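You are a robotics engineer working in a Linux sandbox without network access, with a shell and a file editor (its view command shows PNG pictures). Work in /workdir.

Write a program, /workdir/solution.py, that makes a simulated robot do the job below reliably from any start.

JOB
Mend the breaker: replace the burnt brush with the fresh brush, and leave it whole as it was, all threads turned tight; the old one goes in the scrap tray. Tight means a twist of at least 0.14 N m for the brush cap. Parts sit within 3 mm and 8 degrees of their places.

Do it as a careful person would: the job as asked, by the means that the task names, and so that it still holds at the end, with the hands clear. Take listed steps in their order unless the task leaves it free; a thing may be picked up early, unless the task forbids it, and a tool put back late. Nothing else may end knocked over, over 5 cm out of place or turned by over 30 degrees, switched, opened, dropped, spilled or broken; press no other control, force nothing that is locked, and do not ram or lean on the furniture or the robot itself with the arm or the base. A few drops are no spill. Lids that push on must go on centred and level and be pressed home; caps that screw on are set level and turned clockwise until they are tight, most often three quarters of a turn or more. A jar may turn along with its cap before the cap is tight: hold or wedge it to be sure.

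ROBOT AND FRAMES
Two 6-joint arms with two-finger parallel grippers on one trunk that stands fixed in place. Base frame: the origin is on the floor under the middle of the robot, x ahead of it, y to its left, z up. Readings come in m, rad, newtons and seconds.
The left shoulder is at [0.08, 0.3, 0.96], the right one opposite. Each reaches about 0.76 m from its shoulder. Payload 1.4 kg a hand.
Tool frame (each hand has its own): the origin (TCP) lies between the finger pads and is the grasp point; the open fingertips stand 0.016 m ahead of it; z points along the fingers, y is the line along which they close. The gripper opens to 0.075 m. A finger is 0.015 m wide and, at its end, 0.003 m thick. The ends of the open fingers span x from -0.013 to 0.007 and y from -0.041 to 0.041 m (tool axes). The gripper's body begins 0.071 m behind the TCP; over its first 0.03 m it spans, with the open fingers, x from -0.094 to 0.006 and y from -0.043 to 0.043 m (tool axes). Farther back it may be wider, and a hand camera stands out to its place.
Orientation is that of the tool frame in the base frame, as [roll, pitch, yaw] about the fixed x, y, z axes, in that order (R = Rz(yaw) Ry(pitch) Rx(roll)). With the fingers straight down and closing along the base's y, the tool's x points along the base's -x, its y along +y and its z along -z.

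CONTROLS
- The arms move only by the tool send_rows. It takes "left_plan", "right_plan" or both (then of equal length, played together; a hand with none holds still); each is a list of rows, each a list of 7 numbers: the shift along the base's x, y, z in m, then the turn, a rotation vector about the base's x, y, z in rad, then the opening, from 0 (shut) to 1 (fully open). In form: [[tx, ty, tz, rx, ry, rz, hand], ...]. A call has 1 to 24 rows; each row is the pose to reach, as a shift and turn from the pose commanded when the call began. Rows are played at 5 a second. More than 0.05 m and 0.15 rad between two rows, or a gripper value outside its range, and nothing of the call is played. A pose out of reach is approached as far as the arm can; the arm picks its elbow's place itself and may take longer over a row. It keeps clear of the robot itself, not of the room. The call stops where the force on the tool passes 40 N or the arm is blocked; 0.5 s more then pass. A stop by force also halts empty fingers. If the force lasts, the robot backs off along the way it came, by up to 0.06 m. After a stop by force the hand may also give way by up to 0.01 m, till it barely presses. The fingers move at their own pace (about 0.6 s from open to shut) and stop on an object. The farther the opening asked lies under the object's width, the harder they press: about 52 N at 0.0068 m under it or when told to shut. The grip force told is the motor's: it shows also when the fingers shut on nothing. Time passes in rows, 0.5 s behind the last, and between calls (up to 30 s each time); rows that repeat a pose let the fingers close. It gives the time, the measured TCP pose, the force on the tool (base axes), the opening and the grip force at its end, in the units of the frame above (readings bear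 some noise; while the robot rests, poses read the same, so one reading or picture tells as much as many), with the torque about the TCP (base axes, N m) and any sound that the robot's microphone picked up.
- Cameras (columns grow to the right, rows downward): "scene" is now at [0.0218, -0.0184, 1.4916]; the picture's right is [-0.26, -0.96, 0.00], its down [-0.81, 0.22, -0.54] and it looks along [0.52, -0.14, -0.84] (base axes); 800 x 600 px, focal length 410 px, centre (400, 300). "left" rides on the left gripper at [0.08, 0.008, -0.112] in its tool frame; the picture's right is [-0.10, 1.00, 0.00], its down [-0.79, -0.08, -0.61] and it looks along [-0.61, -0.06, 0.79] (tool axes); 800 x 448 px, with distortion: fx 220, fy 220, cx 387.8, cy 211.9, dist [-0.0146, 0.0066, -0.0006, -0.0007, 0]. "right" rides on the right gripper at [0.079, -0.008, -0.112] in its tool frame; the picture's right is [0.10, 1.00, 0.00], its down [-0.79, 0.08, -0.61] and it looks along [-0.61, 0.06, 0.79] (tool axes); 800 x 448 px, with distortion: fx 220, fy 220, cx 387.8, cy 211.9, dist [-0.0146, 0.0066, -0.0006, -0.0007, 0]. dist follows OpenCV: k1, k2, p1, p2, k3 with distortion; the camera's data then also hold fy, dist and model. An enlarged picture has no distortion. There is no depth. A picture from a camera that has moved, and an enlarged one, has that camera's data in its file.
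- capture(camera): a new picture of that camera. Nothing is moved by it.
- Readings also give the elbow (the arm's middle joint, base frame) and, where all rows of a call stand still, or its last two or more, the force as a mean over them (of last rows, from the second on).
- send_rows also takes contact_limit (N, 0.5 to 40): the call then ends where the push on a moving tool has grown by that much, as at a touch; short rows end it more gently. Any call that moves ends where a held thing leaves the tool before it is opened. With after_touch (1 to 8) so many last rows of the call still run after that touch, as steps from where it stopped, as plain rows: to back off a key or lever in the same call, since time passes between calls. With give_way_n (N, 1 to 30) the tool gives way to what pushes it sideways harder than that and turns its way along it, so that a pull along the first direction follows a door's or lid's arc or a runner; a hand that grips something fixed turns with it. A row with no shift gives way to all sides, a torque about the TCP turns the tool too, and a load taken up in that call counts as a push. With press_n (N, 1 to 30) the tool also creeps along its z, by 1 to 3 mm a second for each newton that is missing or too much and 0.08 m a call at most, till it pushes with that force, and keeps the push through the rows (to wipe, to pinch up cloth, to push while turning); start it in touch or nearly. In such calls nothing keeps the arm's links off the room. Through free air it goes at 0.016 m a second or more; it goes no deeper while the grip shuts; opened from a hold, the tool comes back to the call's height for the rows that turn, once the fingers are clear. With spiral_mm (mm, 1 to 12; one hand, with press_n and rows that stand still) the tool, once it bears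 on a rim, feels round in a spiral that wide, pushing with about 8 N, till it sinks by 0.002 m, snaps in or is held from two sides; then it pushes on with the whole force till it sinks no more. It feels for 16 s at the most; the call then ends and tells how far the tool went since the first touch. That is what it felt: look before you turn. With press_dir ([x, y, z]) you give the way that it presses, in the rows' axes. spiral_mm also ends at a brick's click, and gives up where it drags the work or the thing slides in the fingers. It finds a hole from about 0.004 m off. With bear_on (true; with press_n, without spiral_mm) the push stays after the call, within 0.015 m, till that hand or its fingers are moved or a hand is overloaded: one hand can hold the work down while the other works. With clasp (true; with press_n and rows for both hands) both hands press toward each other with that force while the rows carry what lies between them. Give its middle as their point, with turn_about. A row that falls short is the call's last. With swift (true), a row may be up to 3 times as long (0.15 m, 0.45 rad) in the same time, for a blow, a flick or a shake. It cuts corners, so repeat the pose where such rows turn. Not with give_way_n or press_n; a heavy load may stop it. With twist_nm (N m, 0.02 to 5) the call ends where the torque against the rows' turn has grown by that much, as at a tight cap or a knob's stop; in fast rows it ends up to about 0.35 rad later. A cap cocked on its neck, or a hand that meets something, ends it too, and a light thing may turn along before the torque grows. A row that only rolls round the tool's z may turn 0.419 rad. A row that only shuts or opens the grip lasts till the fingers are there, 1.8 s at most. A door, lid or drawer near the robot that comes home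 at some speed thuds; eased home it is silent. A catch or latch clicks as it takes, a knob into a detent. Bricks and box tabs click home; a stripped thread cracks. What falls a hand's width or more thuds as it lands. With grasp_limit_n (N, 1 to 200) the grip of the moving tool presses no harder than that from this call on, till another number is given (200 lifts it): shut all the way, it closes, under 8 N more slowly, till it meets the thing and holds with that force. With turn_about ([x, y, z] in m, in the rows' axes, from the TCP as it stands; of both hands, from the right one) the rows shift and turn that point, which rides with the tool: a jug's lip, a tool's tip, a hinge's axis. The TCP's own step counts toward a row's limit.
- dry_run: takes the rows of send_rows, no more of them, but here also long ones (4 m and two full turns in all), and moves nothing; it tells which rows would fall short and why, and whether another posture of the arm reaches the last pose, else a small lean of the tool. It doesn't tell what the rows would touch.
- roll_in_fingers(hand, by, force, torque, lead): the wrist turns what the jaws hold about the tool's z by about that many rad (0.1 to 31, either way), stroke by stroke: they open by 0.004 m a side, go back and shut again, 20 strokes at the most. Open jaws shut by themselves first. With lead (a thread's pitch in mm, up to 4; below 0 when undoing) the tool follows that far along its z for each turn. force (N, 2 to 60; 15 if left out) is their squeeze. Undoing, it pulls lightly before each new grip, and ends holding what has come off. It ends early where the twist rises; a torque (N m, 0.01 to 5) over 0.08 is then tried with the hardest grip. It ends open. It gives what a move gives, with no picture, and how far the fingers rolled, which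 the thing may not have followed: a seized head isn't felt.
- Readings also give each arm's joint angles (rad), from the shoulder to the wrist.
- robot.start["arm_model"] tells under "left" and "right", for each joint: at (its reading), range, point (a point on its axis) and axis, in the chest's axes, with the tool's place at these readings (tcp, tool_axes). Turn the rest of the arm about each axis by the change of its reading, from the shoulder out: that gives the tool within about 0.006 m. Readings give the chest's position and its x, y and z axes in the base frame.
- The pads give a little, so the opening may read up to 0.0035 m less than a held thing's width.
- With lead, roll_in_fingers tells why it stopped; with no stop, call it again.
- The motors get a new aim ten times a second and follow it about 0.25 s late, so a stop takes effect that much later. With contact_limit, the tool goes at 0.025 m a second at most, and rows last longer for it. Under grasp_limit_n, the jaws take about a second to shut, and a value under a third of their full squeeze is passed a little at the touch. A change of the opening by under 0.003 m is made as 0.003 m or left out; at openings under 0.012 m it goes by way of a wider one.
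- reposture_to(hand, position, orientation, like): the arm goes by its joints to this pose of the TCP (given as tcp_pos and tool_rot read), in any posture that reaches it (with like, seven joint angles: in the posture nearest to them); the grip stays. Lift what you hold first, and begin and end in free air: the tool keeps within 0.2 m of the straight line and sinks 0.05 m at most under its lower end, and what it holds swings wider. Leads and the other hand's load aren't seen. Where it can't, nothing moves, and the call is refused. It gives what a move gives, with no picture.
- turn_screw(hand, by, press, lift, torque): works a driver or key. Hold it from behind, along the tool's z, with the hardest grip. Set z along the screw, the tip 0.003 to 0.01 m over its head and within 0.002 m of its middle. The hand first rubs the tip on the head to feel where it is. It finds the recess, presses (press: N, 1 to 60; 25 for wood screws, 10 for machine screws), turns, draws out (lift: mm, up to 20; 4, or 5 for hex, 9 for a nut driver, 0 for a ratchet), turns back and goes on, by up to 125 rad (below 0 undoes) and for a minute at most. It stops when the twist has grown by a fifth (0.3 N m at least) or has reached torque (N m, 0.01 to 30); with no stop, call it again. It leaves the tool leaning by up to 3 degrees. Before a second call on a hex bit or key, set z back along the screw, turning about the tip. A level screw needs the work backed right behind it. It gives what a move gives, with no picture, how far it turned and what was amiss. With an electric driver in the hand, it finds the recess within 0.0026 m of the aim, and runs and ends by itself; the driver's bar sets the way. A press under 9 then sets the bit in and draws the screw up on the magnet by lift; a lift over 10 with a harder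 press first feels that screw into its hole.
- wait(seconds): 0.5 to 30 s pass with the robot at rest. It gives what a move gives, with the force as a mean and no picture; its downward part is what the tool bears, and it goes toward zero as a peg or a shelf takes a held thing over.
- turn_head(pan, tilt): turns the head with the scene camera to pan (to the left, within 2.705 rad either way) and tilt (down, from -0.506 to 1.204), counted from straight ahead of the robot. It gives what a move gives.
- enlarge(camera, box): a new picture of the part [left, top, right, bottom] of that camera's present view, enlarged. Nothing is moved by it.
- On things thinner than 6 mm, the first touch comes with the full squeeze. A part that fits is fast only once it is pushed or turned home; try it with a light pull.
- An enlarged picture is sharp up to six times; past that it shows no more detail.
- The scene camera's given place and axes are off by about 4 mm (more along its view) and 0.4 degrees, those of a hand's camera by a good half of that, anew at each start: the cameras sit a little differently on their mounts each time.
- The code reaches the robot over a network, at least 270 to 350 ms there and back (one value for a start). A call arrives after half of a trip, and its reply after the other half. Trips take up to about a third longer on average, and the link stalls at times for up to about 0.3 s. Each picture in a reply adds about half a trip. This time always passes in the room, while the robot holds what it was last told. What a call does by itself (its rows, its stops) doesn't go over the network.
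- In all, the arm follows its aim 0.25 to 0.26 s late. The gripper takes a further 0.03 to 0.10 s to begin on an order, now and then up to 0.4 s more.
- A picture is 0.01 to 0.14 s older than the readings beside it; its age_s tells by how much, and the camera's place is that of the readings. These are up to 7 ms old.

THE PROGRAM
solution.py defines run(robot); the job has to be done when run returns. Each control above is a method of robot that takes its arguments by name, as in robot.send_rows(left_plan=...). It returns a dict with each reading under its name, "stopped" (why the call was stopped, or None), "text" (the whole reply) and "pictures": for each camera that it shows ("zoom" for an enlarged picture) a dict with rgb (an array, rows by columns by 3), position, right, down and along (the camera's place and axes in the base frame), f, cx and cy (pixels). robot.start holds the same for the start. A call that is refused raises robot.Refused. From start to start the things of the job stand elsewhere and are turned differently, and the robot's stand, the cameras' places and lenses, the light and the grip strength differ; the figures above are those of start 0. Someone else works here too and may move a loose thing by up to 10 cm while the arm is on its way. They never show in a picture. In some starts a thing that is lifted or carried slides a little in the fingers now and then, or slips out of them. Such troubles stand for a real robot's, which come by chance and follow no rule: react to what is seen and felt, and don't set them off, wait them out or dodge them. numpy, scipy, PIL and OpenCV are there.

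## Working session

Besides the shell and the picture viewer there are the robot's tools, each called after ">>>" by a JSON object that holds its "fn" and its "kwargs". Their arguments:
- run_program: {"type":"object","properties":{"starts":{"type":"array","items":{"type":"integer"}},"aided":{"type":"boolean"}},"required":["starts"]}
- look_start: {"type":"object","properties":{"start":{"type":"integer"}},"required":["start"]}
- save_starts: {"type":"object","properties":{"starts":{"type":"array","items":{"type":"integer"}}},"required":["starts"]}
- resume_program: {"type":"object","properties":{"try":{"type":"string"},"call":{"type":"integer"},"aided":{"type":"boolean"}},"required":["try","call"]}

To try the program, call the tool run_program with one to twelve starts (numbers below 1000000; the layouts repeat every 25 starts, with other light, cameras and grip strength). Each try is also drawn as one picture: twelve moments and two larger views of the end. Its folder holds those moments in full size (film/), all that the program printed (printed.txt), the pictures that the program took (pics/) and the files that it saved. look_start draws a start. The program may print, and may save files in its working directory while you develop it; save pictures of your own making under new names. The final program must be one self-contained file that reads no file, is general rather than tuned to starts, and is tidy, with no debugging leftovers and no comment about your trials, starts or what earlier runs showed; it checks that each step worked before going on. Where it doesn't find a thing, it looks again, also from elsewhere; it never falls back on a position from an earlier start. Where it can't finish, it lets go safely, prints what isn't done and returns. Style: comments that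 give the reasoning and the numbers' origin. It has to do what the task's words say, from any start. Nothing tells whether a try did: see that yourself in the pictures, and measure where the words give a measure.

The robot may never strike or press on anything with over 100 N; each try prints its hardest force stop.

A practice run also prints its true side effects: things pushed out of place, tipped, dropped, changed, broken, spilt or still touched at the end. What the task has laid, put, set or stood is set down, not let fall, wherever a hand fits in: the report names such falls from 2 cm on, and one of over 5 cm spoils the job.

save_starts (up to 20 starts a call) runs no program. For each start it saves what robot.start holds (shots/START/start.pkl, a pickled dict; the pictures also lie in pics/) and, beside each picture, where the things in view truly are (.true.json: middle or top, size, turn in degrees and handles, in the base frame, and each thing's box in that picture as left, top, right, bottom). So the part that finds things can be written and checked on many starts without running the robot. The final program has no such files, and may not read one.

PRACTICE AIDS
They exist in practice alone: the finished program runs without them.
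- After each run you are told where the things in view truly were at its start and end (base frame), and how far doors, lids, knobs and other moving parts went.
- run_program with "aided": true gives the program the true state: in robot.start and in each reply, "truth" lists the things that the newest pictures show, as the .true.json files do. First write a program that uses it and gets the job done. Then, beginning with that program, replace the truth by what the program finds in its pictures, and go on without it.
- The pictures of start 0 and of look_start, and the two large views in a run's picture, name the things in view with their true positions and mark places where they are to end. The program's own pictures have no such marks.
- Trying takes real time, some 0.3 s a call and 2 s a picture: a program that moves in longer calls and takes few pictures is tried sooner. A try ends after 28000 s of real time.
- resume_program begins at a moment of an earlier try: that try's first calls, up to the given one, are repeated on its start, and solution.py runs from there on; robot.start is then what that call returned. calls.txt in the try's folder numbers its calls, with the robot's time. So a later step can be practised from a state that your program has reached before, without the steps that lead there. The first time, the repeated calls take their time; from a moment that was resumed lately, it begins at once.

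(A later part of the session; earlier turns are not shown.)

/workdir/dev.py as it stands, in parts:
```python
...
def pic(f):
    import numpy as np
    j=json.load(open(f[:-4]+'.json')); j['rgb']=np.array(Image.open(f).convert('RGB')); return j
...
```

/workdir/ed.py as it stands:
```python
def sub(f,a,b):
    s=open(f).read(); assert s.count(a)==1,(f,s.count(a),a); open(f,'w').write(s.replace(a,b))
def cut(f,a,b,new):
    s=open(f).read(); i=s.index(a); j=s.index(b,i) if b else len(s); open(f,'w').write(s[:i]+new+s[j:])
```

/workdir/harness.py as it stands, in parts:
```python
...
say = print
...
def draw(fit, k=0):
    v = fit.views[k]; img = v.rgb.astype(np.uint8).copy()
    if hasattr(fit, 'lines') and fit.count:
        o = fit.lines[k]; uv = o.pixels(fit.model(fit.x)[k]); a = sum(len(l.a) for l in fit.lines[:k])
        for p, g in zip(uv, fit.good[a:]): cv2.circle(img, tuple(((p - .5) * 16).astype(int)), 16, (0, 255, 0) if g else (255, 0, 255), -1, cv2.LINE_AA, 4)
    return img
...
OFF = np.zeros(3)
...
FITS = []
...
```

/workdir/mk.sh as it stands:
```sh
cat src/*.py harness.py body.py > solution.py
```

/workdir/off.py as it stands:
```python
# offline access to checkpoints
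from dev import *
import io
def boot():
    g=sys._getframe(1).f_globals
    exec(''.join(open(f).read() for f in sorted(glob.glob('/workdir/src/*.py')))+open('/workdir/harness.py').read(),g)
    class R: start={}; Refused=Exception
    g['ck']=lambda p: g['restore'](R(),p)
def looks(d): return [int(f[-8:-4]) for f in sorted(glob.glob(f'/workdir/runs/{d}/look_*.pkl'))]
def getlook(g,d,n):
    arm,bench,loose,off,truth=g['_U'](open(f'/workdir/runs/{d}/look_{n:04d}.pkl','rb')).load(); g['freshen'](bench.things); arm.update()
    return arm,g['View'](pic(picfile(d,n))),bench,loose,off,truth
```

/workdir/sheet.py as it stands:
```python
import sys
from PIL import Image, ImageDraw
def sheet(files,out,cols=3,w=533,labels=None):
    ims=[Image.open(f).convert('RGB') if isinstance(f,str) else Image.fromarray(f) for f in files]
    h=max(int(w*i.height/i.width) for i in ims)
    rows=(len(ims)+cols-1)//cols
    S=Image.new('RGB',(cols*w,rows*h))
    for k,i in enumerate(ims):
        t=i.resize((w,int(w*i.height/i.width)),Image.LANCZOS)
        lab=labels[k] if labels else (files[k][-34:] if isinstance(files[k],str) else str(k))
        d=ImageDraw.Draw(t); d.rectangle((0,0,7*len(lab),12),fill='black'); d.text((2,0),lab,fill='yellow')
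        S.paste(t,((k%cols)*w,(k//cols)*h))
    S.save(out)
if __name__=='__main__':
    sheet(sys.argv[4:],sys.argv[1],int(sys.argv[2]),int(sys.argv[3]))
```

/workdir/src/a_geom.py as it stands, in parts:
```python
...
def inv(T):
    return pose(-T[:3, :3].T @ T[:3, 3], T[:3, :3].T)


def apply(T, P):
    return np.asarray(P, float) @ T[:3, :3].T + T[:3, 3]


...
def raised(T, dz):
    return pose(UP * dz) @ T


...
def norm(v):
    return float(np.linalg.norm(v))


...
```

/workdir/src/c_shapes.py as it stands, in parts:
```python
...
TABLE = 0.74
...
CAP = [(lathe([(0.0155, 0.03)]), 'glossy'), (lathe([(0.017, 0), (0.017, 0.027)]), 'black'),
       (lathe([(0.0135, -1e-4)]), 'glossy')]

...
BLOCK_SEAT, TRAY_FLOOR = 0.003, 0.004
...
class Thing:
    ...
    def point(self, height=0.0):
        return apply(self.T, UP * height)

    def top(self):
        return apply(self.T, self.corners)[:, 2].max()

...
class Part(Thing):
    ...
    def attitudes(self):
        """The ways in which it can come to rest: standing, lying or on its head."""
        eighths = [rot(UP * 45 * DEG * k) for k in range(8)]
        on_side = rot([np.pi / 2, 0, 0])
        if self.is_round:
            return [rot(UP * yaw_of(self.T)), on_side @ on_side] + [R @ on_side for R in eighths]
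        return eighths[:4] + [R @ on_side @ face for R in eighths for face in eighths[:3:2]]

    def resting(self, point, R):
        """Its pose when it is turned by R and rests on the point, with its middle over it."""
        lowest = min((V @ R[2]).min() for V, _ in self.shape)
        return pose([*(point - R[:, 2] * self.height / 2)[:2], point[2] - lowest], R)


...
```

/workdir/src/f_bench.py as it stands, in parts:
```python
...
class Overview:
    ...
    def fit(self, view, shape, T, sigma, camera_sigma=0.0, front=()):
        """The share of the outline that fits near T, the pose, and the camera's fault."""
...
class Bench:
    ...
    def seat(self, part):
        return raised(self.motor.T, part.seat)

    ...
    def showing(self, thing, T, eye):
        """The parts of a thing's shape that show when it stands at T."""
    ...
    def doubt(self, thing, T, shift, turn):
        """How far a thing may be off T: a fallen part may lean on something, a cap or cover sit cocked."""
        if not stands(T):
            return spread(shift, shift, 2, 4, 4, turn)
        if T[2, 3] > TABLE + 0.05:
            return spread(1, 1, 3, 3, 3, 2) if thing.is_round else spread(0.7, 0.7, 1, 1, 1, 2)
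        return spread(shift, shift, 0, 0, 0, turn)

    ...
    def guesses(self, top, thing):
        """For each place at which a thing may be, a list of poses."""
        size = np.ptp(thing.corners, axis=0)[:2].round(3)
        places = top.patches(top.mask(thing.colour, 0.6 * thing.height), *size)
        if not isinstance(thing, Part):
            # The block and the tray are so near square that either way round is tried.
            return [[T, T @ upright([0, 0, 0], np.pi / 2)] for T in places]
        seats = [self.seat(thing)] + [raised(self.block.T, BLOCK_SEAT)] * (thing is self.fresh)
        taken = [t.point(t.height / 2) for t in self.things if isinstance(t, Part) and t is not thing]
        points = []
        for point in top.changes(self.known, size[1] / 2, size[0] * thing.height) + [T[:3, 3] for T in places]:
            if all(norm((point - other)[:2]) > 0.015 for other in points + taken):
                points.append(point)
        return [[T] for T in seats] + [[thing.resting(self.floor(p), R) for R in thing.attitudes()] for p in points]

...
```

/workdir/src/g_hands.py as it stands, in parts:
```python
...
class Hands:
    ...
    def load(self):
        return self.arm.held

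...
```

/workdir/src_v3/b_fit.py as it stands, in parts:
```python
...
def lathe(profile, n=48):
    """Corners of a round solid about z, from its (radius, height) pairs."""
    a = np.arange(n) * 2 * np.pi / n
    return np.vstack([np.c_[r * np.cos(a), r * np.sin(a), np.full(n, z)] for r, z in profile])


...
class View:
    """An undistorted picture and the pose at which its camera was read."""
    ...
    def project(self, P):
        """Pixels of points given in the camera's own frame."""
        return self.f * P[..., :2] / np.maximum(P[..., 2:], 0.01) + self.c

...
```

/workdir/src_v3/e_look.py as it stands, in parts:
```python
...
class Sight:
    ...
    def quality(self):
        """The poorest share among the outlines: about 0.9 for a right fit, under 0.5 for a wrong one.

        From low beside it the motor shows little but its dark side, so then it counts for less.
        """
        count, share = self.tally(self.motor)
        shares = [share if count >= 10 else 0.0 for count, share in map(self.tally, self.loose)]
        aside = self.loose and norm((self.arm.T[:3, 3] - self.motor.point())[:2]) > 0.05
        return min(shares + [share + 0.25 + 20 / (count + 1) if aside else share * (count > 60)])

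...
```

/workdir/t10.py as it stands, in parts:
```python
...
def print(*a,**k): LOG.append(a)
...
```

```bash
cd /workdir && for s in 502 508 513 515; do echo == $s; grep -E "DROP|find (scene|left|right) .* True|NOT FOUND|plan |TROUBLE|FAILED" runs/040_start$s/log.txt | tail -n +4 | grep -v slipped | cut -c1-135 | uniq | head -36; done
```

```text
== 502
plan set the cover down left h9/l10 1.0 h-71/l10
DROP cover from [  0.  -0. 179.]
   find scene cover True 1.0  vs truth [ 0.3 -0.  -0.2] tilt 1.0/0 yaw -81/-86.0
plan set the cover down left h9/l10 1.0 h-71/l11
plan unscrew the cap left h9/l10 1.0 10
plan set the cap down left h39/l11 1.0 h-71/l10
DROP cap from [ -8.   3. 165.]
   find scene cap True 1.0  vs truth [ 0.9 -0.2 -0.8] tilt 0.1/0 yaw -81/-6.0
plan unscrew the cap left h9/l10 1.0 10
plan set the cap down left h29/l10 1.0 h-71/l10
plan scrap the burnt brush left h9/l10 1.0 h10/l10
DROP burnt brush from [ -1.   1. 145.]
   find scene burnt brush True 0.93  vs truth [-0.4  0.4  0.4] tilt 89.6/90 yaw -97/-159.0
TROUBLE scrap the burnt brush: no arm has the reach and room to set the burnt brush down
plan fit the fresh brush right h9/l25 1.0 h9/l25
plan fit the fresh brush right h9/l30 1.0 h9/l30
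DROP fresh brush from [ 14. -36. 130.]
   find scene fresh brush True 0.94  vs truth [-1.1  0.6  0.4] tilt 90.3/90 yaw 177/-79.0
plan set the fresh brush down right h-81/l-15 0.6 h89/l-15
   find scene fresh brush True 0.59  vs truth [ 0.1 -3.4 -3. ] tilt 89.8/90 yaw -1/89.0
NOT FOUND fresh brush scene
   find scene fresh brush True 0.52  vs truth [ 0.  -3.6 -3.1] tilt 89.9/90 yaw -1/89.0
NOT FOUND fresh brush scene
   find scene fresh brush True 0.55  vs truth [-0.5 -2.6 -2.3] tilt 89.6/90 yaw -1/89.0
NOT FOUND fresh brush scene
   find left fresh brush True 0.92  vs truth [-1.2 -5.5 -1.6] tilt 90.9/90 yaw -38/89.0
plan fit the fresh brush right h-92/l-10 0.6 h100/l81
   [421] LOOK FAILED ['motor:51/0.82 fresh brush:68/0.90', 'motor:51/0.82 fresh brush:68/0.87', 'motor:51/0.86 fresh brush:68/0.90', 'm
plan set the fresh brush down right h97/l82 1.0 h89/l-8
TROUBLE fit the fresh brush: the fresh brush does not go into its place from this grip
   find scene fresh brush True 0.96  vs truth [ 1.2 -0.7  0.1] tilt 90.2/90 yaw 158/-91.0
plan fit the fresh brush right h89/l-10 0.6 h100/l80
   [463] LOOK FAILED ['motor:48/0.81 fresh brush:67/0.93', 'motor:48/0.81 fresh brush:66/0.91', 'motor:48/0.79 fresh brush:66/0.89', 'm
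plan set the fresh brush down right h98/l81 0.6 h79/l-9
TROUBLE fit the fresh brush: the fresh brush does not go into its place from this grip
   find scene fresh brush True 0.97  vs truth [ 1.8 -0.8 -0.1] tilt 90.3/90 yaw 138/-101.0
== 508
plan set the cover down left h9/l15 1.0 h9/l15
plan set the cover down left h9/l10 1.0 h9/l10
DROP cover from [ -2.   0. 128.]
TROUBLE take the cover off: the cover meets something on the way down
plan set the cover down left h10/l15 1.0 h-71/l-5
plan unscrew the cap left h9/l10 1.0 10
plan set the cap down left h49/l10 1.0 h-71/l10
DROP cap from [  1.   1. 181.]
   find scene cap True 1.0  vs truth [ 0.5  0.1 -0.5] tilt 0.3/0 yaw -81/-20.0
plan unscrew the cap left h9/l15 1.0 15
plan set the cap down left h49/l14 1.0 h9/l14
plan scrap the burnt brush left h9/l15 1.0 h10/l15
DROP burnt brush from [  2.  -2. 131.]
   find scene burnt brush True 0.94  vs truth [ 0.1 -0.4 -0.1] tilt 0.4/0 yaw -81/-81.0
plan scrap the burnt brush left h9/l15 1.0 h10/l15
plan fit the fresh brush left h8/l40 1.0 h9/l40
DROP fresh brush from [  38. -133.   27.]
   find scene fresh brush True 0.98  vs truth [-1.7 -0.4 -0.1] tilt 0.0/0 yaw 99/-81.0
plan fit the fresh brush left h9/l40 1.0 h9/l40
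plan put the cap on left h-71/l10 1.0 h9/l10
DROP cap from [-35.  36. 147.]
   find scene cap True 0.0 [451.9 141.  887.2] tilt 2
NOT FOUND cap scene
   find scene cap True 0.47 [674.7   4.8 756.5] tilt 84
NOT FOUND cap scene
   find scene cap True 0.62 [542.8 183.3 757.8] tilt 84
TROUBLE screw the cap on: no arm has the reach and room to set the cap down
NOT FOUND cap scene
TROUBLE screw the cap on: no arm has the reach and room to set the cap down
NOT FOUND cap scene
TROUBLE screw the cap on: no arm has the reach and room to set the cap down
NOT FOUND cap scene
TROUBLE screw the cap on: no arm has the reach and room to set the cap down
NOT FOUND cap scene
== 513
plan set the cover down left h9/l10 1.0 h-71/l10
DROP cover from [ -1.   1. 133.]
plan unscrew the cap left h9/l10 1.0 10
plan set the cap down left h39/l10 1.0 h-71/l10
DROP cap from [-81.  48. 103.]
   find scene cap True 0.69  vs truth [-1.6 -1.1  0.1] tilt 0.0/180 yaw -37/-111.0
plan scrap the burnt brush left h9/l10 1.0 h10/l10
DROP burnt brush from [ -2.   2. 122.]
   find scene burnt brush True 0.84  vs truth [ 1.  -0.1 -0.2] tilt 0.1/0 yaw -81/-81.0
plan scrap the burnt brush left h9/l10 1.0 h10/l10
plan fit the fresh brush right h8/l25 1.0 h9/l25
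plan fit the fresh brush right h8/l30 1.0 h9/l30
DROP fresh brush from [  42. -134.   53.]
   find scene fresh brush True 0.84  vs truth [-75.3 126.1 101.5] tilt 0.5/114 yaw -81/-81.0
plan fit the fresh brush left h9/l10 1.0 h9/l11
   [275] LOOK FAILED ['motor:310/0.89 fresh brush:41/0.34', 'motor:312/0.90 fresh brush:41/0.34', 'motor:309/0.90 fresh brush:41/0.34',
TROUBLE fit the fresh brush: the fresh brush is not seen where it should be
   find scene fresh brush True 0.84  vs truth [-75.3 126.1 101.5] tilt 0.5/114 yaw -81/-81.0
plan fit the fresh brush left h9/l10 1.0 h9/l11
TROUBLE fit the fresh brush: the fresh brush is not between the jaws, which stand at 0 mm
plan fit the fresh brush left h7/l10 1.0 h9/l10
   [313] LOOK FAILED ['motor:310/0.89 fresh brush:41/0.37', 'motor:310/0.89 fresh brush:41/0.37', 'motor:308/0.89 fresh brush:41/0.32',
TROUBLE fit the fresh brush: the fresh brush is not seen where it should be
   find scene fresh brush True 0.84  vs truth [-75.3 126.1 101.5] tilt 0.5/114 yaw -81/-81.0
plan fit the fresh brush left h9/l10 1.0 h9/l11
   [335] LOOK FAILED ['motor:311/0.90 fresh brush:41/0.39', 'motor:311/0.90 fresh brush:41/0.39', 'motor:312/0.90 fresh brush:41/0.44',
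TROUBLE fit the fresh brush: the fresh brush is not seen where it should be
   find scene fresh brush True 0.81  vs truth [-75.3 126.1 101.5] tilt 0.5/114 yaw -81/-81.0
== 515
plan set the cover down left h9/l10 1.0 h-61/l10
DROP cover from [-142.   56.   92.]
   find scene cover True 1.0  vs truth [-0.4 -0.7  0.1] tilt 0.0/0 yaw -150/-139.0
plan unscrew the cap left h9/l10 1.0 10
plan set the cap down left h49/l10 1.0 h59/l10
DROP cap from [-162.  119.   49.]
   find scene cap True 1.0  vs truth [-0.4 -0.8  0.1] tilt 0.0/0 yaw 49/-7.0
plan scrap the burnt brush left h9/l10 1.0 h10/l10
DROP burnt brush from [-55. -47.  95.]
   find scene burnt brush True 0.84  vs truth [-0.9  0.   3.7] tilt 88.5/90 yaw -120/164.0
plan fit the fresh brush right h10/l30 1.0 h9/l30
DROP fresh brush from [  1.   2. 140.]
   find scene fresh brush True 0.84  vs truth [ 0.1 -0.3 -0.3] tilt 89.9/90 yaw 4/-175.0
TROUBLE fit the fresh brush: no arm has the reach and room to set the fresh brush down
```

```bash
cd /workdir && ls runs/040_start513 | grep find.jpg | head -5 | tr '\n' ' '; grep -A1 "find scene cap True" runs/040_start513/log.txt | cut -c1-150; grep -B6 "\[421\] LOOK" runs/040_start502/log.txt | cut -c1-240; python sheet.py tmp.png 2 640 runs/040_start502/fit_0421_bad.jpg runs/040_start502/fit_0463_bad.jpg $(ls runs/040_start513/fit_*find.jpg | sed -n '2p;4p')
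```

```text
fit_0009_find.jpg fit_0167_find.jpg fit_0204_find.jpg fit_0270_find.jpg fit_0292_find.jpg    find scene cap True 0.69  vs truth [-1.6 -1.1  0.1] tilt 0.0/180 yaw -37/-111.0
      shares [0.69, 0.69, 0.57, 0.53, 0.51] 61 4s
   [398] look left q=0.95 try 0/1 d=[-0.4 -0.  -0.8][-0.   0.1 -0. ] motor:213/0.95
   find left fresh brush True 0.92  vs truth [-1.2 -5.5 -1.6] tilt 90.9/90 yaw -38/89.0
      shares [0.92, 0.61, 0.45, 0.0, 0.0] 42 3s
plan fit the fresh brush right h-92/l-10 0.6 h100/l81
   [407] look right q=0.92 try 1/2 d=[ 0.5 -1.1  0.1][-0.1  0.1  0. ] motor:0/0.00 fresh brush:50/0.92 | fresh brush moved [-1.5  4.7 -0.2][ 1.4 -3.   0.4] vs truth [-2.5 -0.7 -2.3] tilt 92.3/90 yaw -129/89.0
   [410] look right q=0.91 try 0/1 d=[0.2 0.2 1. ][ 0.1 -0.1 -0. ] motor:0/0.00 fresh brush:58/0.91 | fresh brush moved [ 0.9 -0.7 -1.1][-0.2 -0.5 -0.2] vs truth [-1.7 -1.5 -3.4] tilt 92.1/90 yaw -139/89.0
   [421] LOOK FAILED ['motor:51/0.82 fresh brush:68/0.90', 'motor:51/0.82 fresh brush:68/0.87', 'motor:51/0.86 fresh brush:68/0.90', 'motor:51/0.84 fresh brush:69/0.81', 'motor:51/0.84 fresh brush:68/0.85', 'motor:51/0.84 fresh brush:68/0.8
```

View /workdir/tmp.png

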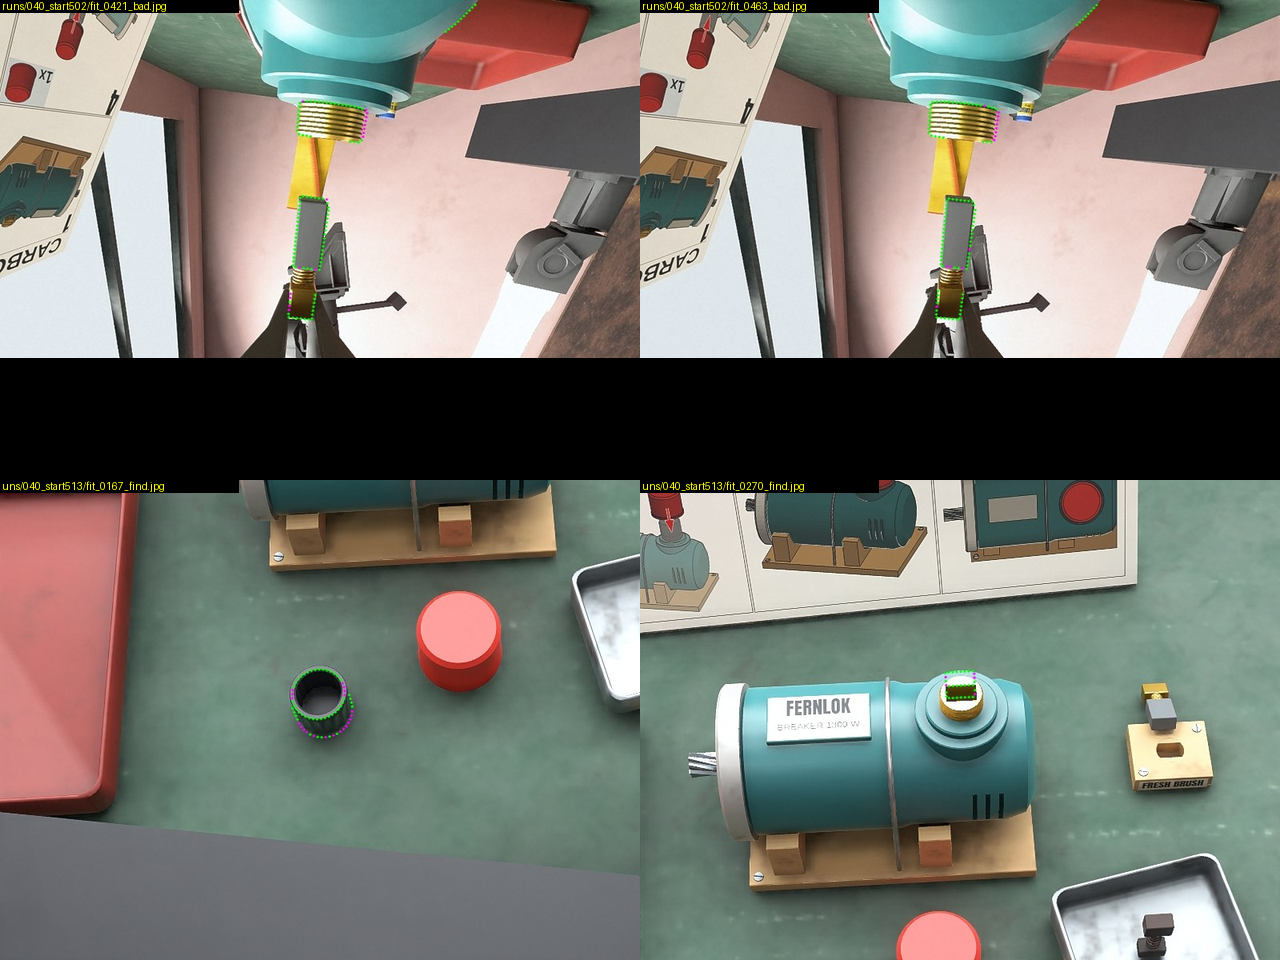

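```bash
cd /workdir && python - <<'E'
from ed import *
sub('src/e_look.py','share * (count > 60)','share * (count > 40)')
sub('src/f_bench.py','''        seats = [self.seat(thing)] + [raised(self.block.T, BLOCK_SEAT)] * (thing is self.fresh)
''','''        # The empty slot looks much like a brush, so a part is sought there only if it was last near it.
        seats = [self.seat(thing)] * (norm((thing.point() - self.motor.point())[:2]) < 0.03)
        seats += [raised(self.block.T, BLOCK_SEAT)] * (thing is self.fresh)
''')
E
cat > t9.py <<'E'
from off import *
boot()
class Fake:
    def __init__(s,f): s.f=f
    def capture(s,camera): return {'pictures':{camera:pic(s.f)}}
d='040_start513'; job=ck(f'{d}/ck_take_the_cover_off.pkl'); b=job.bench; top=b.top
P=np.array([0.272,0.135,TABLE])+OFF*[1,1,0]; ims=[]
fs=[]
for f in sorted(glob.glob(f'runs/{d}/pics/*_zoom.png')):
    j=json.load(open(f[:-4]+'.json'))
    if j['position'][2]>1.3:
        v=View(pic(f)); uv=v.project(apply(inv(v.read),P))
        if norm(uv-v.size/2)<60: fs.append((v,uv))
v,uv=fs[0]
for bore in (0.0135,0.0142,0.015):
    b.cap.shape=CAP[:2]+[(lathe([(bore,-1e-4)]),'dark')]
    for R in b.cap.attitudes()[:2]:
        T=b.cap.resting(P,R); m=top.fit(v,b.showing(b.cap,T,top.eye),T,b.doubt(b.cap,T,5,12)); say(bore,round(m.share,2),FITS[0].count,(FITS[0].x[:6]*[1e3,1e3,1e3,57,57,57]).round())
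        u=uv.astype(int); ims.append(cv2.resize(cv2.convertScaleAbs(draw(FITS[0])[u[1]-80:u[1]+40,u[0]-60:u[0]+60],alpha=1.5),None,fx=3,fy=3))
Image.fromarray(np.vstack([np.hstack(ims[::2]),np.hstack(ims[1::2])])).save('tmp1.png')
E
python t9.py
```

```text
0.0135 0.68 44 [-2. -1. -0.  0.  0.  2.]
0.0135 0.78 67 [-1. -1. -0.  1. -1.  0.]
0.0142 0.68 44 [-2. -1. -0.  0.  0.  2.]
0.0142 0.99 88 [-0. -1. -0.  0.  0. -1.]
0.015 0.68 44 [-2. -1. -0.  0.  0.  2.]
0.015 0.71 50 [-0.  0. -0. -2.  1. -0.]
```

View /workdir/tmp1.png

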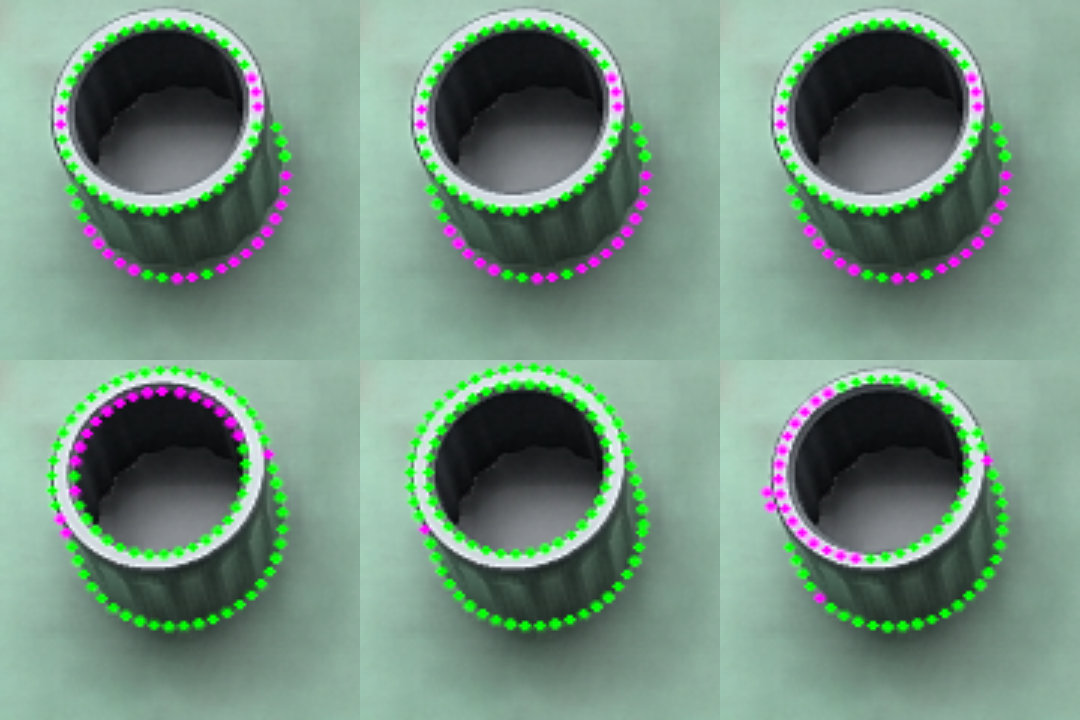

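```bash
cd /workdir && python - <<'E'
from ed import *
sub('src/c_shapes.py',"(lathe([(0.0135, -1e-4)]), 'glossy')]","(lathe([(0.0142, -1e-4)]), 'dark')]")
E
sh mk.sh
```

```text
(no output)
```

>>> {"fn": "run_program", "kwargs": {"starts": [502,513,501,504,509,511], "aided": true}}

```text
start 502: the program ran to its end; ended at 591 s after 360 calls; force stops 0; side effects: none; picture: runs/041_start502/film.png
truly, at the start (base frame, m): fresh brush middle [0.485, -0.08, 0.765], turned -81.0 degrees; brush cover middle [0.443, 0.055, 0.866], turned -81.0 degrees; scrap top [0.351, -0.075, 0.744], turned -84.0 degrees; red tray middle [0.326, 0.376, 0.758], turned -81.0 degrees; scrap tray middle [0.351, -0.075, 0.754], turned -84.0 degrees; brush leaflet middle [0.664, 0.109, 0.873], turned -80.0 degrees
truly, at the end (base frame, m): fresh brush middle [0.512, -0.044, 0.745], turned 73.0 degrees; brush cap middle [0.281, 0.153, 0.755], turned -150.0 degrees; brush cover middle [0.315, 0.054, 0.76], turned -160.0 degrees; burnt brush middle [0.351, -0.076, 0.766], turned -80.0 degrees; scrap top [0.351, -0.076, 0.744], turned -84.0 degrees; red tray middle [0.326, 0.376, 0.758], turned -81.0 degrees; scrap tray middle [0.351, -0.076, 0.754], turned -84.0 degrees
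UNDONE ['fit_the_fresh_brush', 'screw_the_cap_on', 'press_the_cover_on'] 360 579.8
TROUBLE fit the fresh brush: the fresh brush is not seen where it should be
 TROUBLE fit the fresh brush: the fresh brush is not between the jaws, which stand at 0 mm
 TROUBLE fit the fresh brush: the fresh brush is not seen where it should be
 TROUBLE fit the fresh brush: the fresh brush is not seen where it should be

start 513: the program ran to its end; ended at 1048 s after 635 calls; force stops 0; side effects: br new is still touched; picture: runs/041_start513/film.png
truly, at the start (base frame, m): fresh brush middle [0.485, -0.08, 0.765], turned -81.0 degrees; brush cover middle [0.443, 0.055, 0.866], turned -81.0 degrees; scrap top [0.344, -0.073, 0.744], turned 111.0 degrees; red tray middle [0.326, 0.376, 0.758], turned -81.0 degrees; scrap tray middle [0.344, -0.073, 0.754], turned 111.0 degrees; brush leaflet middle [0.678, 0.173, 0.873], turned -77.0 degrees
truly, at the end (base frame, m): fresh brush middle [0.324, -0.426, 0.96], turned 80.0 degrees; brush cap middle [0.276, 0.133, 0.757], turned -116.0 degrees; brush cover middle [0.316, 0.055, 0.76], turned -161.0 degrees; burnt brush middle [0.342, -0.073, 0.766], turned -80.0 degrees; scrap top [0.344, -0.073, 0.744], turned 111.0 degrees; red tray middle [0.326, 0.376, 0.758], turned -81.0 degrees; scrap tray middle [0.344, -0.073, 0.754], turned 111.0 degrees
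UNDONE ['fit_the_fresh_brush', 'screw_the_cap_on', 'press_the_cover_on'] 635 1044.3
TROUBLE fit the fresh brush: no arm has the reach and room to set the fresh brush down
 TROUBLE fit the fresh brush: no arm has the reach and room to set the fresh brush down
 TROUBLE fit the fresh brush: no arm has the reach and room to set the fresh brush down
 TROUBLE fit the fresh brush: no arm has the reach and room to set the fresh brush down

start 501: the program ran to its end; ended at 817 s after 519 calls; force stops 0; side effects: none; picture: runs/041_start501/film.png
truly, at the start (base frame, m): fresh brush middle [0.485, 0.02, 0.765], turned -81.0 degrees; brush cover middle [0.443, 0.155, 0.866], turned -81.0 degrees; scrap top [0.322, -0.016, 0.744], turned -81.0 degrees; red tray middle [0.326, 0.476, 0.758], turned -81.0 degrees; brush leaflet middle [0.674, 0.255, 0.873], turned -77.0 degrees; scrap tray middle [0.322, -0.016, 0.754], turned -81.0 degrees
truly, at the end (base frame, m): fresh brush middle [0.523, 0.046, 0.745], turned 28.0 degrees; brush cover middle [0.318, 0.148, 0.76], turned -81.0 degrees; burnt brush middle [0.322, -0.016, 0.766], turned -81.0 degrees; scrap top [0.322, -0.016, 0.744], turned -81.0 degrees; red tray middle [0.326, 0.476, 0.758], turned -81.0 degrees; brush leaflet middle [0.674, 0.255, 0.873], turned -77.0 degrees
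UNDONE ['fit_the_fresh_brush', 'screw_the_cap_on', 'press_the_cover_on'] 519 800.7
NOT FOUND cap scene
 NOT FOUND cap scene
 NOT FOUND cap scene
 NOT FOUND cap left

start 504: the program ran to its end; ended at 1042 s after 617 calls; force stops 0; side effects: none; picture: runs/041_start504/film.png
truly, at the start (base frame, m): fresh brush middle [0.535, -0.03, 0.765], turned -81.0 degrees; brush cover middle [0.493, 0.105, 0.866], turned -81.0 degrees; scrap top [0.405, -0.039, 0.744], turned -52.0 degrees; red tray middle [0.376, 0.426, 0.758], turned -81.0 degrees; scrap tray middle [0.405, -0.039, 0.754], turned -52.0 degrees; brush leaflet middle [0.697, 0.148, 0.873], turned -78.0 degrees
truly, at the end (base frame, m): fresh brush middle [0.497, 0.111, 0.884], turned -80.0 degrees; brush cap middle [0.364, 0.19, 0.755], turned 129.0 degrees; brush cover middle [0.372, 0.102, 0.76], turned -82.0 degrees; burnt brush middle [0.403, -0.04, 0.766], turned -80.0 degrees; scrap top [0.405, -0.039, 0.744], turned -52.0 degrees; scrap tray middle [0.405, -0.039, 0.754], turned -52.0 degrees; red tray middle [0.376, 0.426, 0.758], turned -81.0 degrees; brush leaflet middle [0.697, 0.148, 0.873], turned -78.0 degrees
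UNDONE ['fit_the_fresh_brush', 'screw_the_cap_on', 'press_the_cover_on'] 617 1024.2
NOT FOUND fresh brush scene
 NOT FOUND fresh brush scene
 NOT FOUND fresh brush scene
 NOT FOUND fresh brush left

start 509: the program ran to its end; ended at 617 s after 436 calls; force stops 0; side effects: none; picture: runs/041_start509/film.png
truly, at the start (base frame, m): fresh brush middle [0.485, -0.18, 0.765], turned -81.0 degrees; brush cover middle [0.443, -0.045, 0.866], turned -81.0 degrees; scrap top [0.321, -0.138, 0.744], turned -161.0 degrees; red tray middle [0.326, 0.276, 0.758], turned -81.0 degrees; scrap tray middle [0.321, -0.138, 0.754], turned -161.0 degrees; brush leaflet middle [0.661, 0.087, 0.873], turned -81.0 degrees
truly, at the end (base frame, m): fresh brush middle [0.243, 0.073, 0.745], turned 76.0 degrees; brush cap middle [0.181, 0.061, 0.757], turned 136.0 degrees; brush cover middle [0.312, -0.064, 0.765], turned -66.0 degrees; burnt brush middle [0.321, -0.139, 0.766], turned -60.0 degrees; scrap top [0.321, -0.138, 0.744], turned -161.0 degrees; red tray middle [0.326, 0.276, 0.758], turned -81.0 degrees; scrap tray middle [0.321, -0.138, 0.754], turned -161.0 degrees
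UNDONE ['fit_the_fresh_brush', 'screw_the_cap_on', 'press_the_cover_on'] 436 607.5
NOT FOUND cap scene
 NOT FOUND cap scene
 NOT FOUND cap scene
 NOT FOUND cap scene

start 511: the program ran to its end; ended at 1259 s after 878 calls; force stops 0; side effects: br cap on the floor; picture: runs/041_start511/film.png
truly, at the start (base frame, m): fresh brush middle [0.485, -0.13, 0.765], turned -81.0 degrees; brush cover middle [0.443, 0.005, 0.866], turned -81.0 degrees; scrap top [0.314, -0.073, 0.744], turned 156.0 degrees; red tray middle [0.326, 0.326, 0.758], turned -81.0 degrees; scrap tray middle [0.314, -0.073, 0.754], turned 156.0 degrees; brush leaflet middle [0.682, 0.089, 0.873], turned -67.0 degrees
truly, at the end (base frame, m): fresh brush middle [0.443, 0.005, 0.854], turned -82.0 degrees; brush cover middle [0.31, 0.041, 0.76], turned -129.0 degrees; burnt brush middle [0.315, -0.071, 0.766], turned -41.0 degrees; scrap top [0.314, -0.073, 0.744], turned 156.0 degrees; red tray middle [0.326, 0.326, 0.758], turned -81.0 degrees; scrap tray middle [0.314, -0.073, 0.754], turned 156.0 degrees
UNDONE ['screw_the_cap_on', 'press_the_cover_on'] 878 1256.8
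NOT FOUND cap scene
 NOT FOUND cap scene
 NOT FOUND cap scene
 NOT FOUND cap left
```

```bash
cd /workdir && for s in 502 513 504 509; do echo == $s; sed -n '/checkpoint scrap/,$p' runs/041_start$s/log.txt | grep -E "DROP|find (scene|left|right) fresh brush True|NOT FOUND fresh|plan |TROUBLE|FAILED|lowered" | grep -v slipped | cut -c1-125 | uniq | head -24; done
```

```text
== 502
plan fit the fresh brush right h9/l25 1.0 h9/l25
plan fit the fresh brush right h9/l30 1.0 h9/l30
DROP fresh brush from [  6. -22. 145.]
   find scene fresh brush True 0.77  vs truth [-68.3  99.1 109.6] tilt 0.6/90 yaw -81/73.0
plan fit the fresh brush left h9/l10 1.0 h9/l11
   [286] LOOK FAILED ['motor:293/0.94 fresh brush:43/0.35', 'motor:293/0.94 fresh brush:43/0.35', 'motor:297/0.93 fresh brush
TROUBLE fit the fresh brush: the fresh brush is not seen where it should be
   find scene fresh brush True 0.78  vs truth [-68.3  99.  109.5] tilt 0.6/90 yaw -81/73.0
plan fit the fresh brush left h9/l10 1.0 h9/l11
TROUBLE fit the fresh brush: the fresh brush is not between the jaws, which stand at 0 mm
plan fit the fresh brush left h9/l10 1.0 h9/l10
   [322] LOOK FAILED ['motor:294/0.93 fresh brush:36/0.39', 'motor:294/0.93 fresh brush:36/0.39', 'motor:294/0.93 fresh brush
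TROUBLE fit the fresh brush: the fresh brush is not seen where it should be
   find scene fresh brush True 0.77  vs truth [-68.2  99.1 109.6] tilt 0.6/90 yaw -81/73.0
plan fit the fresh brush left h9/l10 1.0 h9/l11
   [345] LOOK FAILED ['motor:294/0.96 fresh brush:43/0.37', 'motor:297/0.96 fresh brush:43/0.37', 'motor:297/0.95 fresh brush
TROUBLE fit the fresh brush: the fresh brush is not seen where it should be
   find scene fresh brush True 0.72  vs truth [-68.3  99.3 109.5] tilt 0.6/90 yaw -81/73.0
== 513
plan fit the fresh brush right h8/l25 1.0 h9/l25
plan fit the fresh brush right h8/l30 1.0 h9/l30
DROP fresh brush from [  40. -135.   50.]
   find scene fresh brush True 0.8  vs truth [-1.9 -0.4  0.6] tilt 88.2/90 yaw -84/-81.0
plan set the fresh brush down right h6/l15 0.6 h89/l17
   find scene fresh brush True 0.84  vs truth [-0.1 -0.8  1.3] tilt 89.8/90 yaw -1/-1.0
plan fit the fresh brush right h-91/l-20 1.0 h9/l70
   lowered [2.3 0.1 4.7] [0.5 0.6 1.9]
   lowered [2.2 0.7 1.5] [0.4 0.  1.7]
   lowered [1.5 2.5 2. ] [0.2 0.2 1.6]
   lowered [2.6 1.5 4.1] [ 1.5 -0.2  1. ]
   lowered [2.5 0.8 2.8] [0.4 0.7 0.9]
   lowered [2.8 1.6 3.2] [-0.1 -0.2  0.5]
TROUBLE fit the fresh brush: no arm has the reach and room to set the fresh brush down
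plan fit the fresh brush right h-10/l16 1.0 h9/l66
   lowered [3.5 1.  5.5] [0.2 0.3 0.5]
   lowered [2.6 0.8 3.5] [0.5 0.8 1.1]
   lowered [2.8 1.7 2.6] [0.3 0.6 1.3]
   lowered [2.3 1.8 1.8] [-1.5 -0.6  1.2]
   lowered [1.9 1.1 2.4] [0.8 0.2 1.2]
   lowered [1.9 1.2 0.3] [0.1 0.  0.4]
TROUBLE fit the fresh brush: no arm has the reach and room to set the fresh brush down
plan fit the fresh brush right h-10/l16 1.0 h9/l65
   lowered [2.4 1.2 0.8] [0.8 0.  0.4]
== 504
plan fit the fresh brush left h8/l35 0.6 h9/l35
DROP fresh brush from [ -3.  20. 162.]
   find scene fresh brush True 0.59  vs truth [  53.  -135.6 -140.4] tilt 91.8/0 yaw -173/-80.0
NOT FOUND fresh brush scene
   find scene fresh brush True 0.44  vs truth [-280.5 -179.1 -139.3] tilt 90.4/0 yaw 100/-80.0
NOT FOUND fresh brush scene
   find scene fresh brush True 0.0  vs truth [-6.9 14.2 40.2] tilt 0.3/0 yaw 99/-80.0
NOT FOUND fresh brush scene
   find left fresh brush True 0.4  vs truth [ 123.2  191.5 -142.5] tilt 95.7/0 yaw -82/-80.0
NOT FOUND fresh brush left
   find right fresh brush True 0.62  vs truth [  54.4 -142.9 -137.2] tilt 90.7/0 yaw -165/-80.0
plan fit the fresh brush right h-80/l-15 0.6 h91/l76
   [348] LOOK FAILED ['motor:46/1.00 fresh brush:47/0.43 block:66/1.00', 'motor:46/1.00 fresh brush:47/0.43 block:66/1.00', '
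TROUBLE fit the fresh brush: the fresh brush is not seen where it should be
   find scene fresh brush True 0.55  vs truth [  52.9 -135.6 -140.4] tilt 91.9/0 yaw -173/-80.0
NOT FOUND fresh brush scene
   find scene fresh brush True 0.51  vs truth [  52.8 -136.1 -140.4] tilt 91.6/0 yaw -173/-80.0
NOT FOUND fresh brush scene
   find scene fresh brush True 0.0  vs truth [  54.4 -142.9 -137.2] tilt 90.7/0 yaw -165/-80.0
NOT FOUND fresh brush scene
   find left fresh brush True 0.41  vs truth [ 123.3  191.6 -142.7] tilt 96.1/0 yaw -81/-80.0
NOT FOUND fresh brush left
   find right fresh brush True 0.61  vs truth [  54.6 -142.9 -137.2] tilt 90.8/0 yaw -164/-80.0
plan fit the fresh brush right h-80/l-20 0.6 h92/l71
== 509
plan fit the fresh brush right h12/l15 1.0 h9/l15
DROP fresh brush from [  0.   0. 140.]
   find scene fresh brush True 0.64  vs truth [ 2.5 -1.7  0.2] tilt 89.4/90 yaw 79/76.0
TROUBLE fit the fresh brush: no arm has the reach and room to set the fresh brush down
```

```bash
cd /workdir && cat > t9.py <<'E'
from off import *
boot()
ims=[]
for d,p in (('041_start509',(0.243,0.073)),('041_start502',(0.512,-0.044)),('041_start501',(0.523,0.046)),('040_start515',(0.468,-0.027))):
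    job=ck(f'{d}/ck_scrap_the_burnt_brush.pkl'); b=job.bench; top=b.top; t=b.fresh
    P=np.array([*p,TABLE])+OFF*[1,1,0]; fs=[]
    for f in sorted(glob.glob(f'runs/{d}/pics/*_zoom.png'),key=lambda f:int(os.path.basename(f)[:-9]))[::-1]:
        j=json.load(open(f[:-4]+'.json'))
        if j['position'][2]>1.3 and j['f']>1900 and norm(np.subtract(j['along'],top.view.read[:3,2]))<0.02:
            v=View(pic(f)); uv=v.project(apply(inv(v.read),P))
            if (abs(uv-v.size/2)<[300,200]).all(): break
    res=[]
    for R in t.attitudes():
        T=t.resting(P+[0.002,-0.002,0],R); m=top.fit(v,b.showing(t,T,top.eye),T,b.doubt(t,T,5,12)); res.append((m.share,FITS[0]))
    res.sort(key=lambda r:-r[0]); say(d,[round(r[0],2) for r in res[:4]])
    u=uv.astype(int); ims.append(np.vstack([cv2.resize(draw(r[1])[u[1]-75:u[1]+65,u[0]-70:u[0]+70],None,fx=2.2,fy=2.2) for r in res[:2]]))
Image.fromarray(np.hstack(ims)).save('tmp1.png')
E
python t9.py
```

```text
Traceback (most recent call last):
  File "/workdir/t9.py", line 14, in <module>
    T=t.resting(P+[0.002,-0.002,0],R); m=top.fit(v,b.showing(t,T,top.eye),T,b.doubt(t,T,5,12)); res.append((m.share,FITS[0]))
                                                 ^
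NameError: name 'v' is not defined
```

View /workdir/tmp1.png

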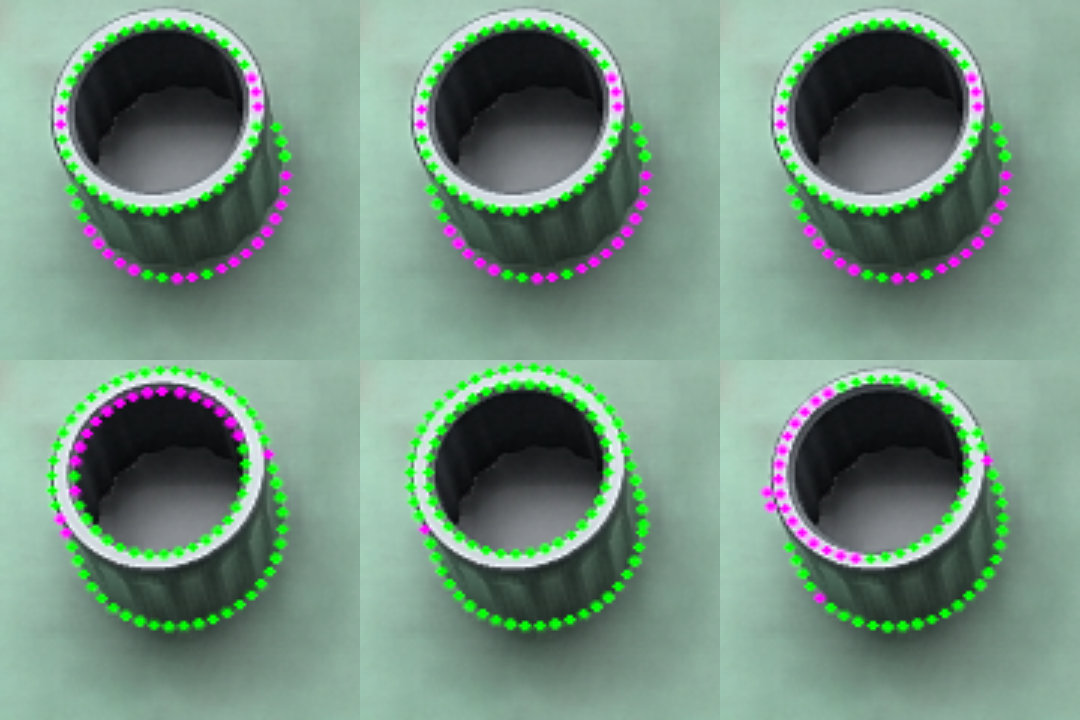

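```bash
cd /workdir && sed -i "s/ and j\['f'\]>1900 and norm(np.subtract(j\['along'\],top.view.read\[:3,2\]))<0.02:/ and j['f']>1600:/" t9.py && python t9.py
```

```text
Traceback (most recent call last):
  File "/workdir/t9.py", line 14, in <module>
    T=t.resting(P+[0.002,-0.002,0],R); m=top.fit(v,b.showing(t,T,top.eye),T,b.doubt(t,T,5,12)); res.append((m.share,FITS[0]))
                                                 ^
NameError: name 'v' is not defined
```

View /workdir/tmp1.png

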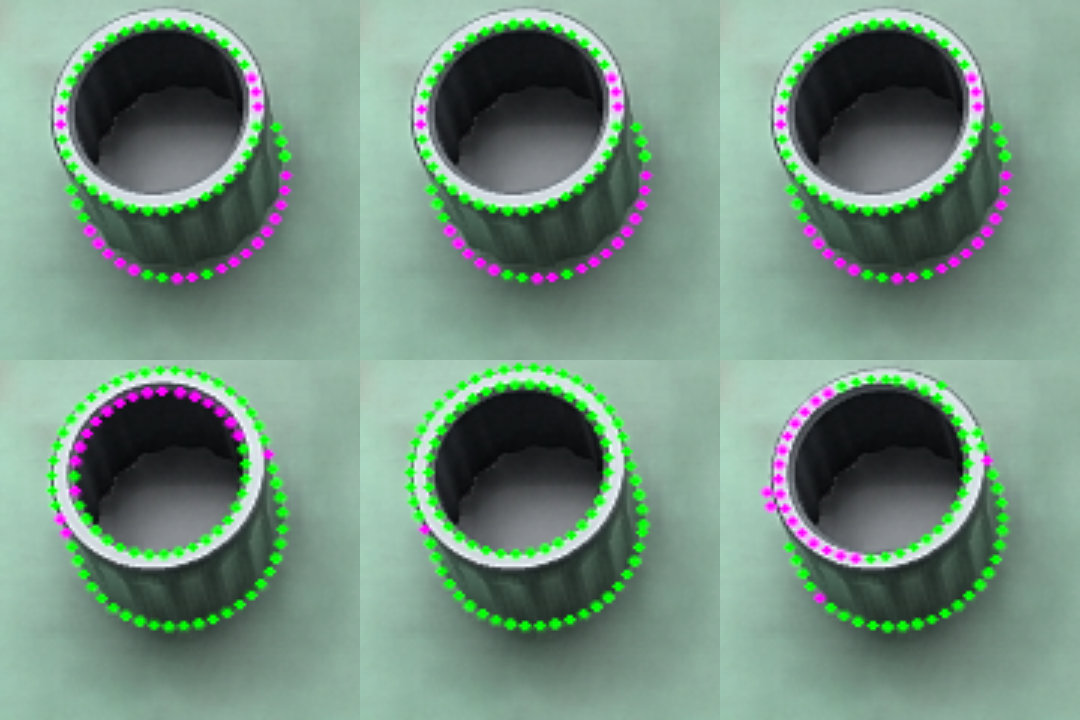

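```bash
cd /workdir && ls runs/041_start509/pics | tail -4; ls runs/041_start509/pics | wc -l; cat runs/041_start509/pics/$(ls runs/041_start509/pics | grep zoom.json | tail -1) | tr -d ' \n' | cut -c1-400; echo; ls runs/041_start509/ck_*
```

```text
472_zoom.json
472_zoom.png
473_zoom.json
473_zoom.png
514
{"position":[0.0212,-0.0206,1.4917],"right":[-0.294,-0.9558,0.0],"down":[-0.8045,0.2475,-0.5399],"along":[0.516,-0.1587,-0.8417],"f":1493.9,"cx":520.0,"cy":430.0,"age_s":0.043}

runs/041_start509/ck_scrap_the_burnt_brush.pkl
runs/041_start509/ck_take_the_cover_off.pkl
runs/041_start509/ck_unscrew_the_cap.pkl
```

```bash
cd /workdir && python - <<'E'
import json,glob
fs=[json.load(open(f)) for f in glob.glob('runs/0[2-4]*/pics/000_scene.json')]
print(sorted({round(j['f']) for j in fs}))
E
sed -i "s/j\['f'\]>1600/j['f']>1400/" t9.py && python t9.py
```

```text
[299, 301, 303, 306, 308, 309, 310, 312, 313, 315, 318, 320, 322, 324, 325, 328, 330, 331, 334, 338, 340, 342, 343, 345, 348, 349, 350, 351, 352, 355, 361, 362, 366, 368, 371, 373, 378, 379, 380, 381, 387, 391, 393, 394, 396, 405, 408, 410]
041_start509 [0.58, 0.57, 0.57, 0.0]
041_start502 [0.74, 0.72, 0.7, 0.49]
041_start501 [0.79, 0.0, 0.0, 0.0]
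040_start515 [0.84, 0.77, 0.57, 0.0]
```

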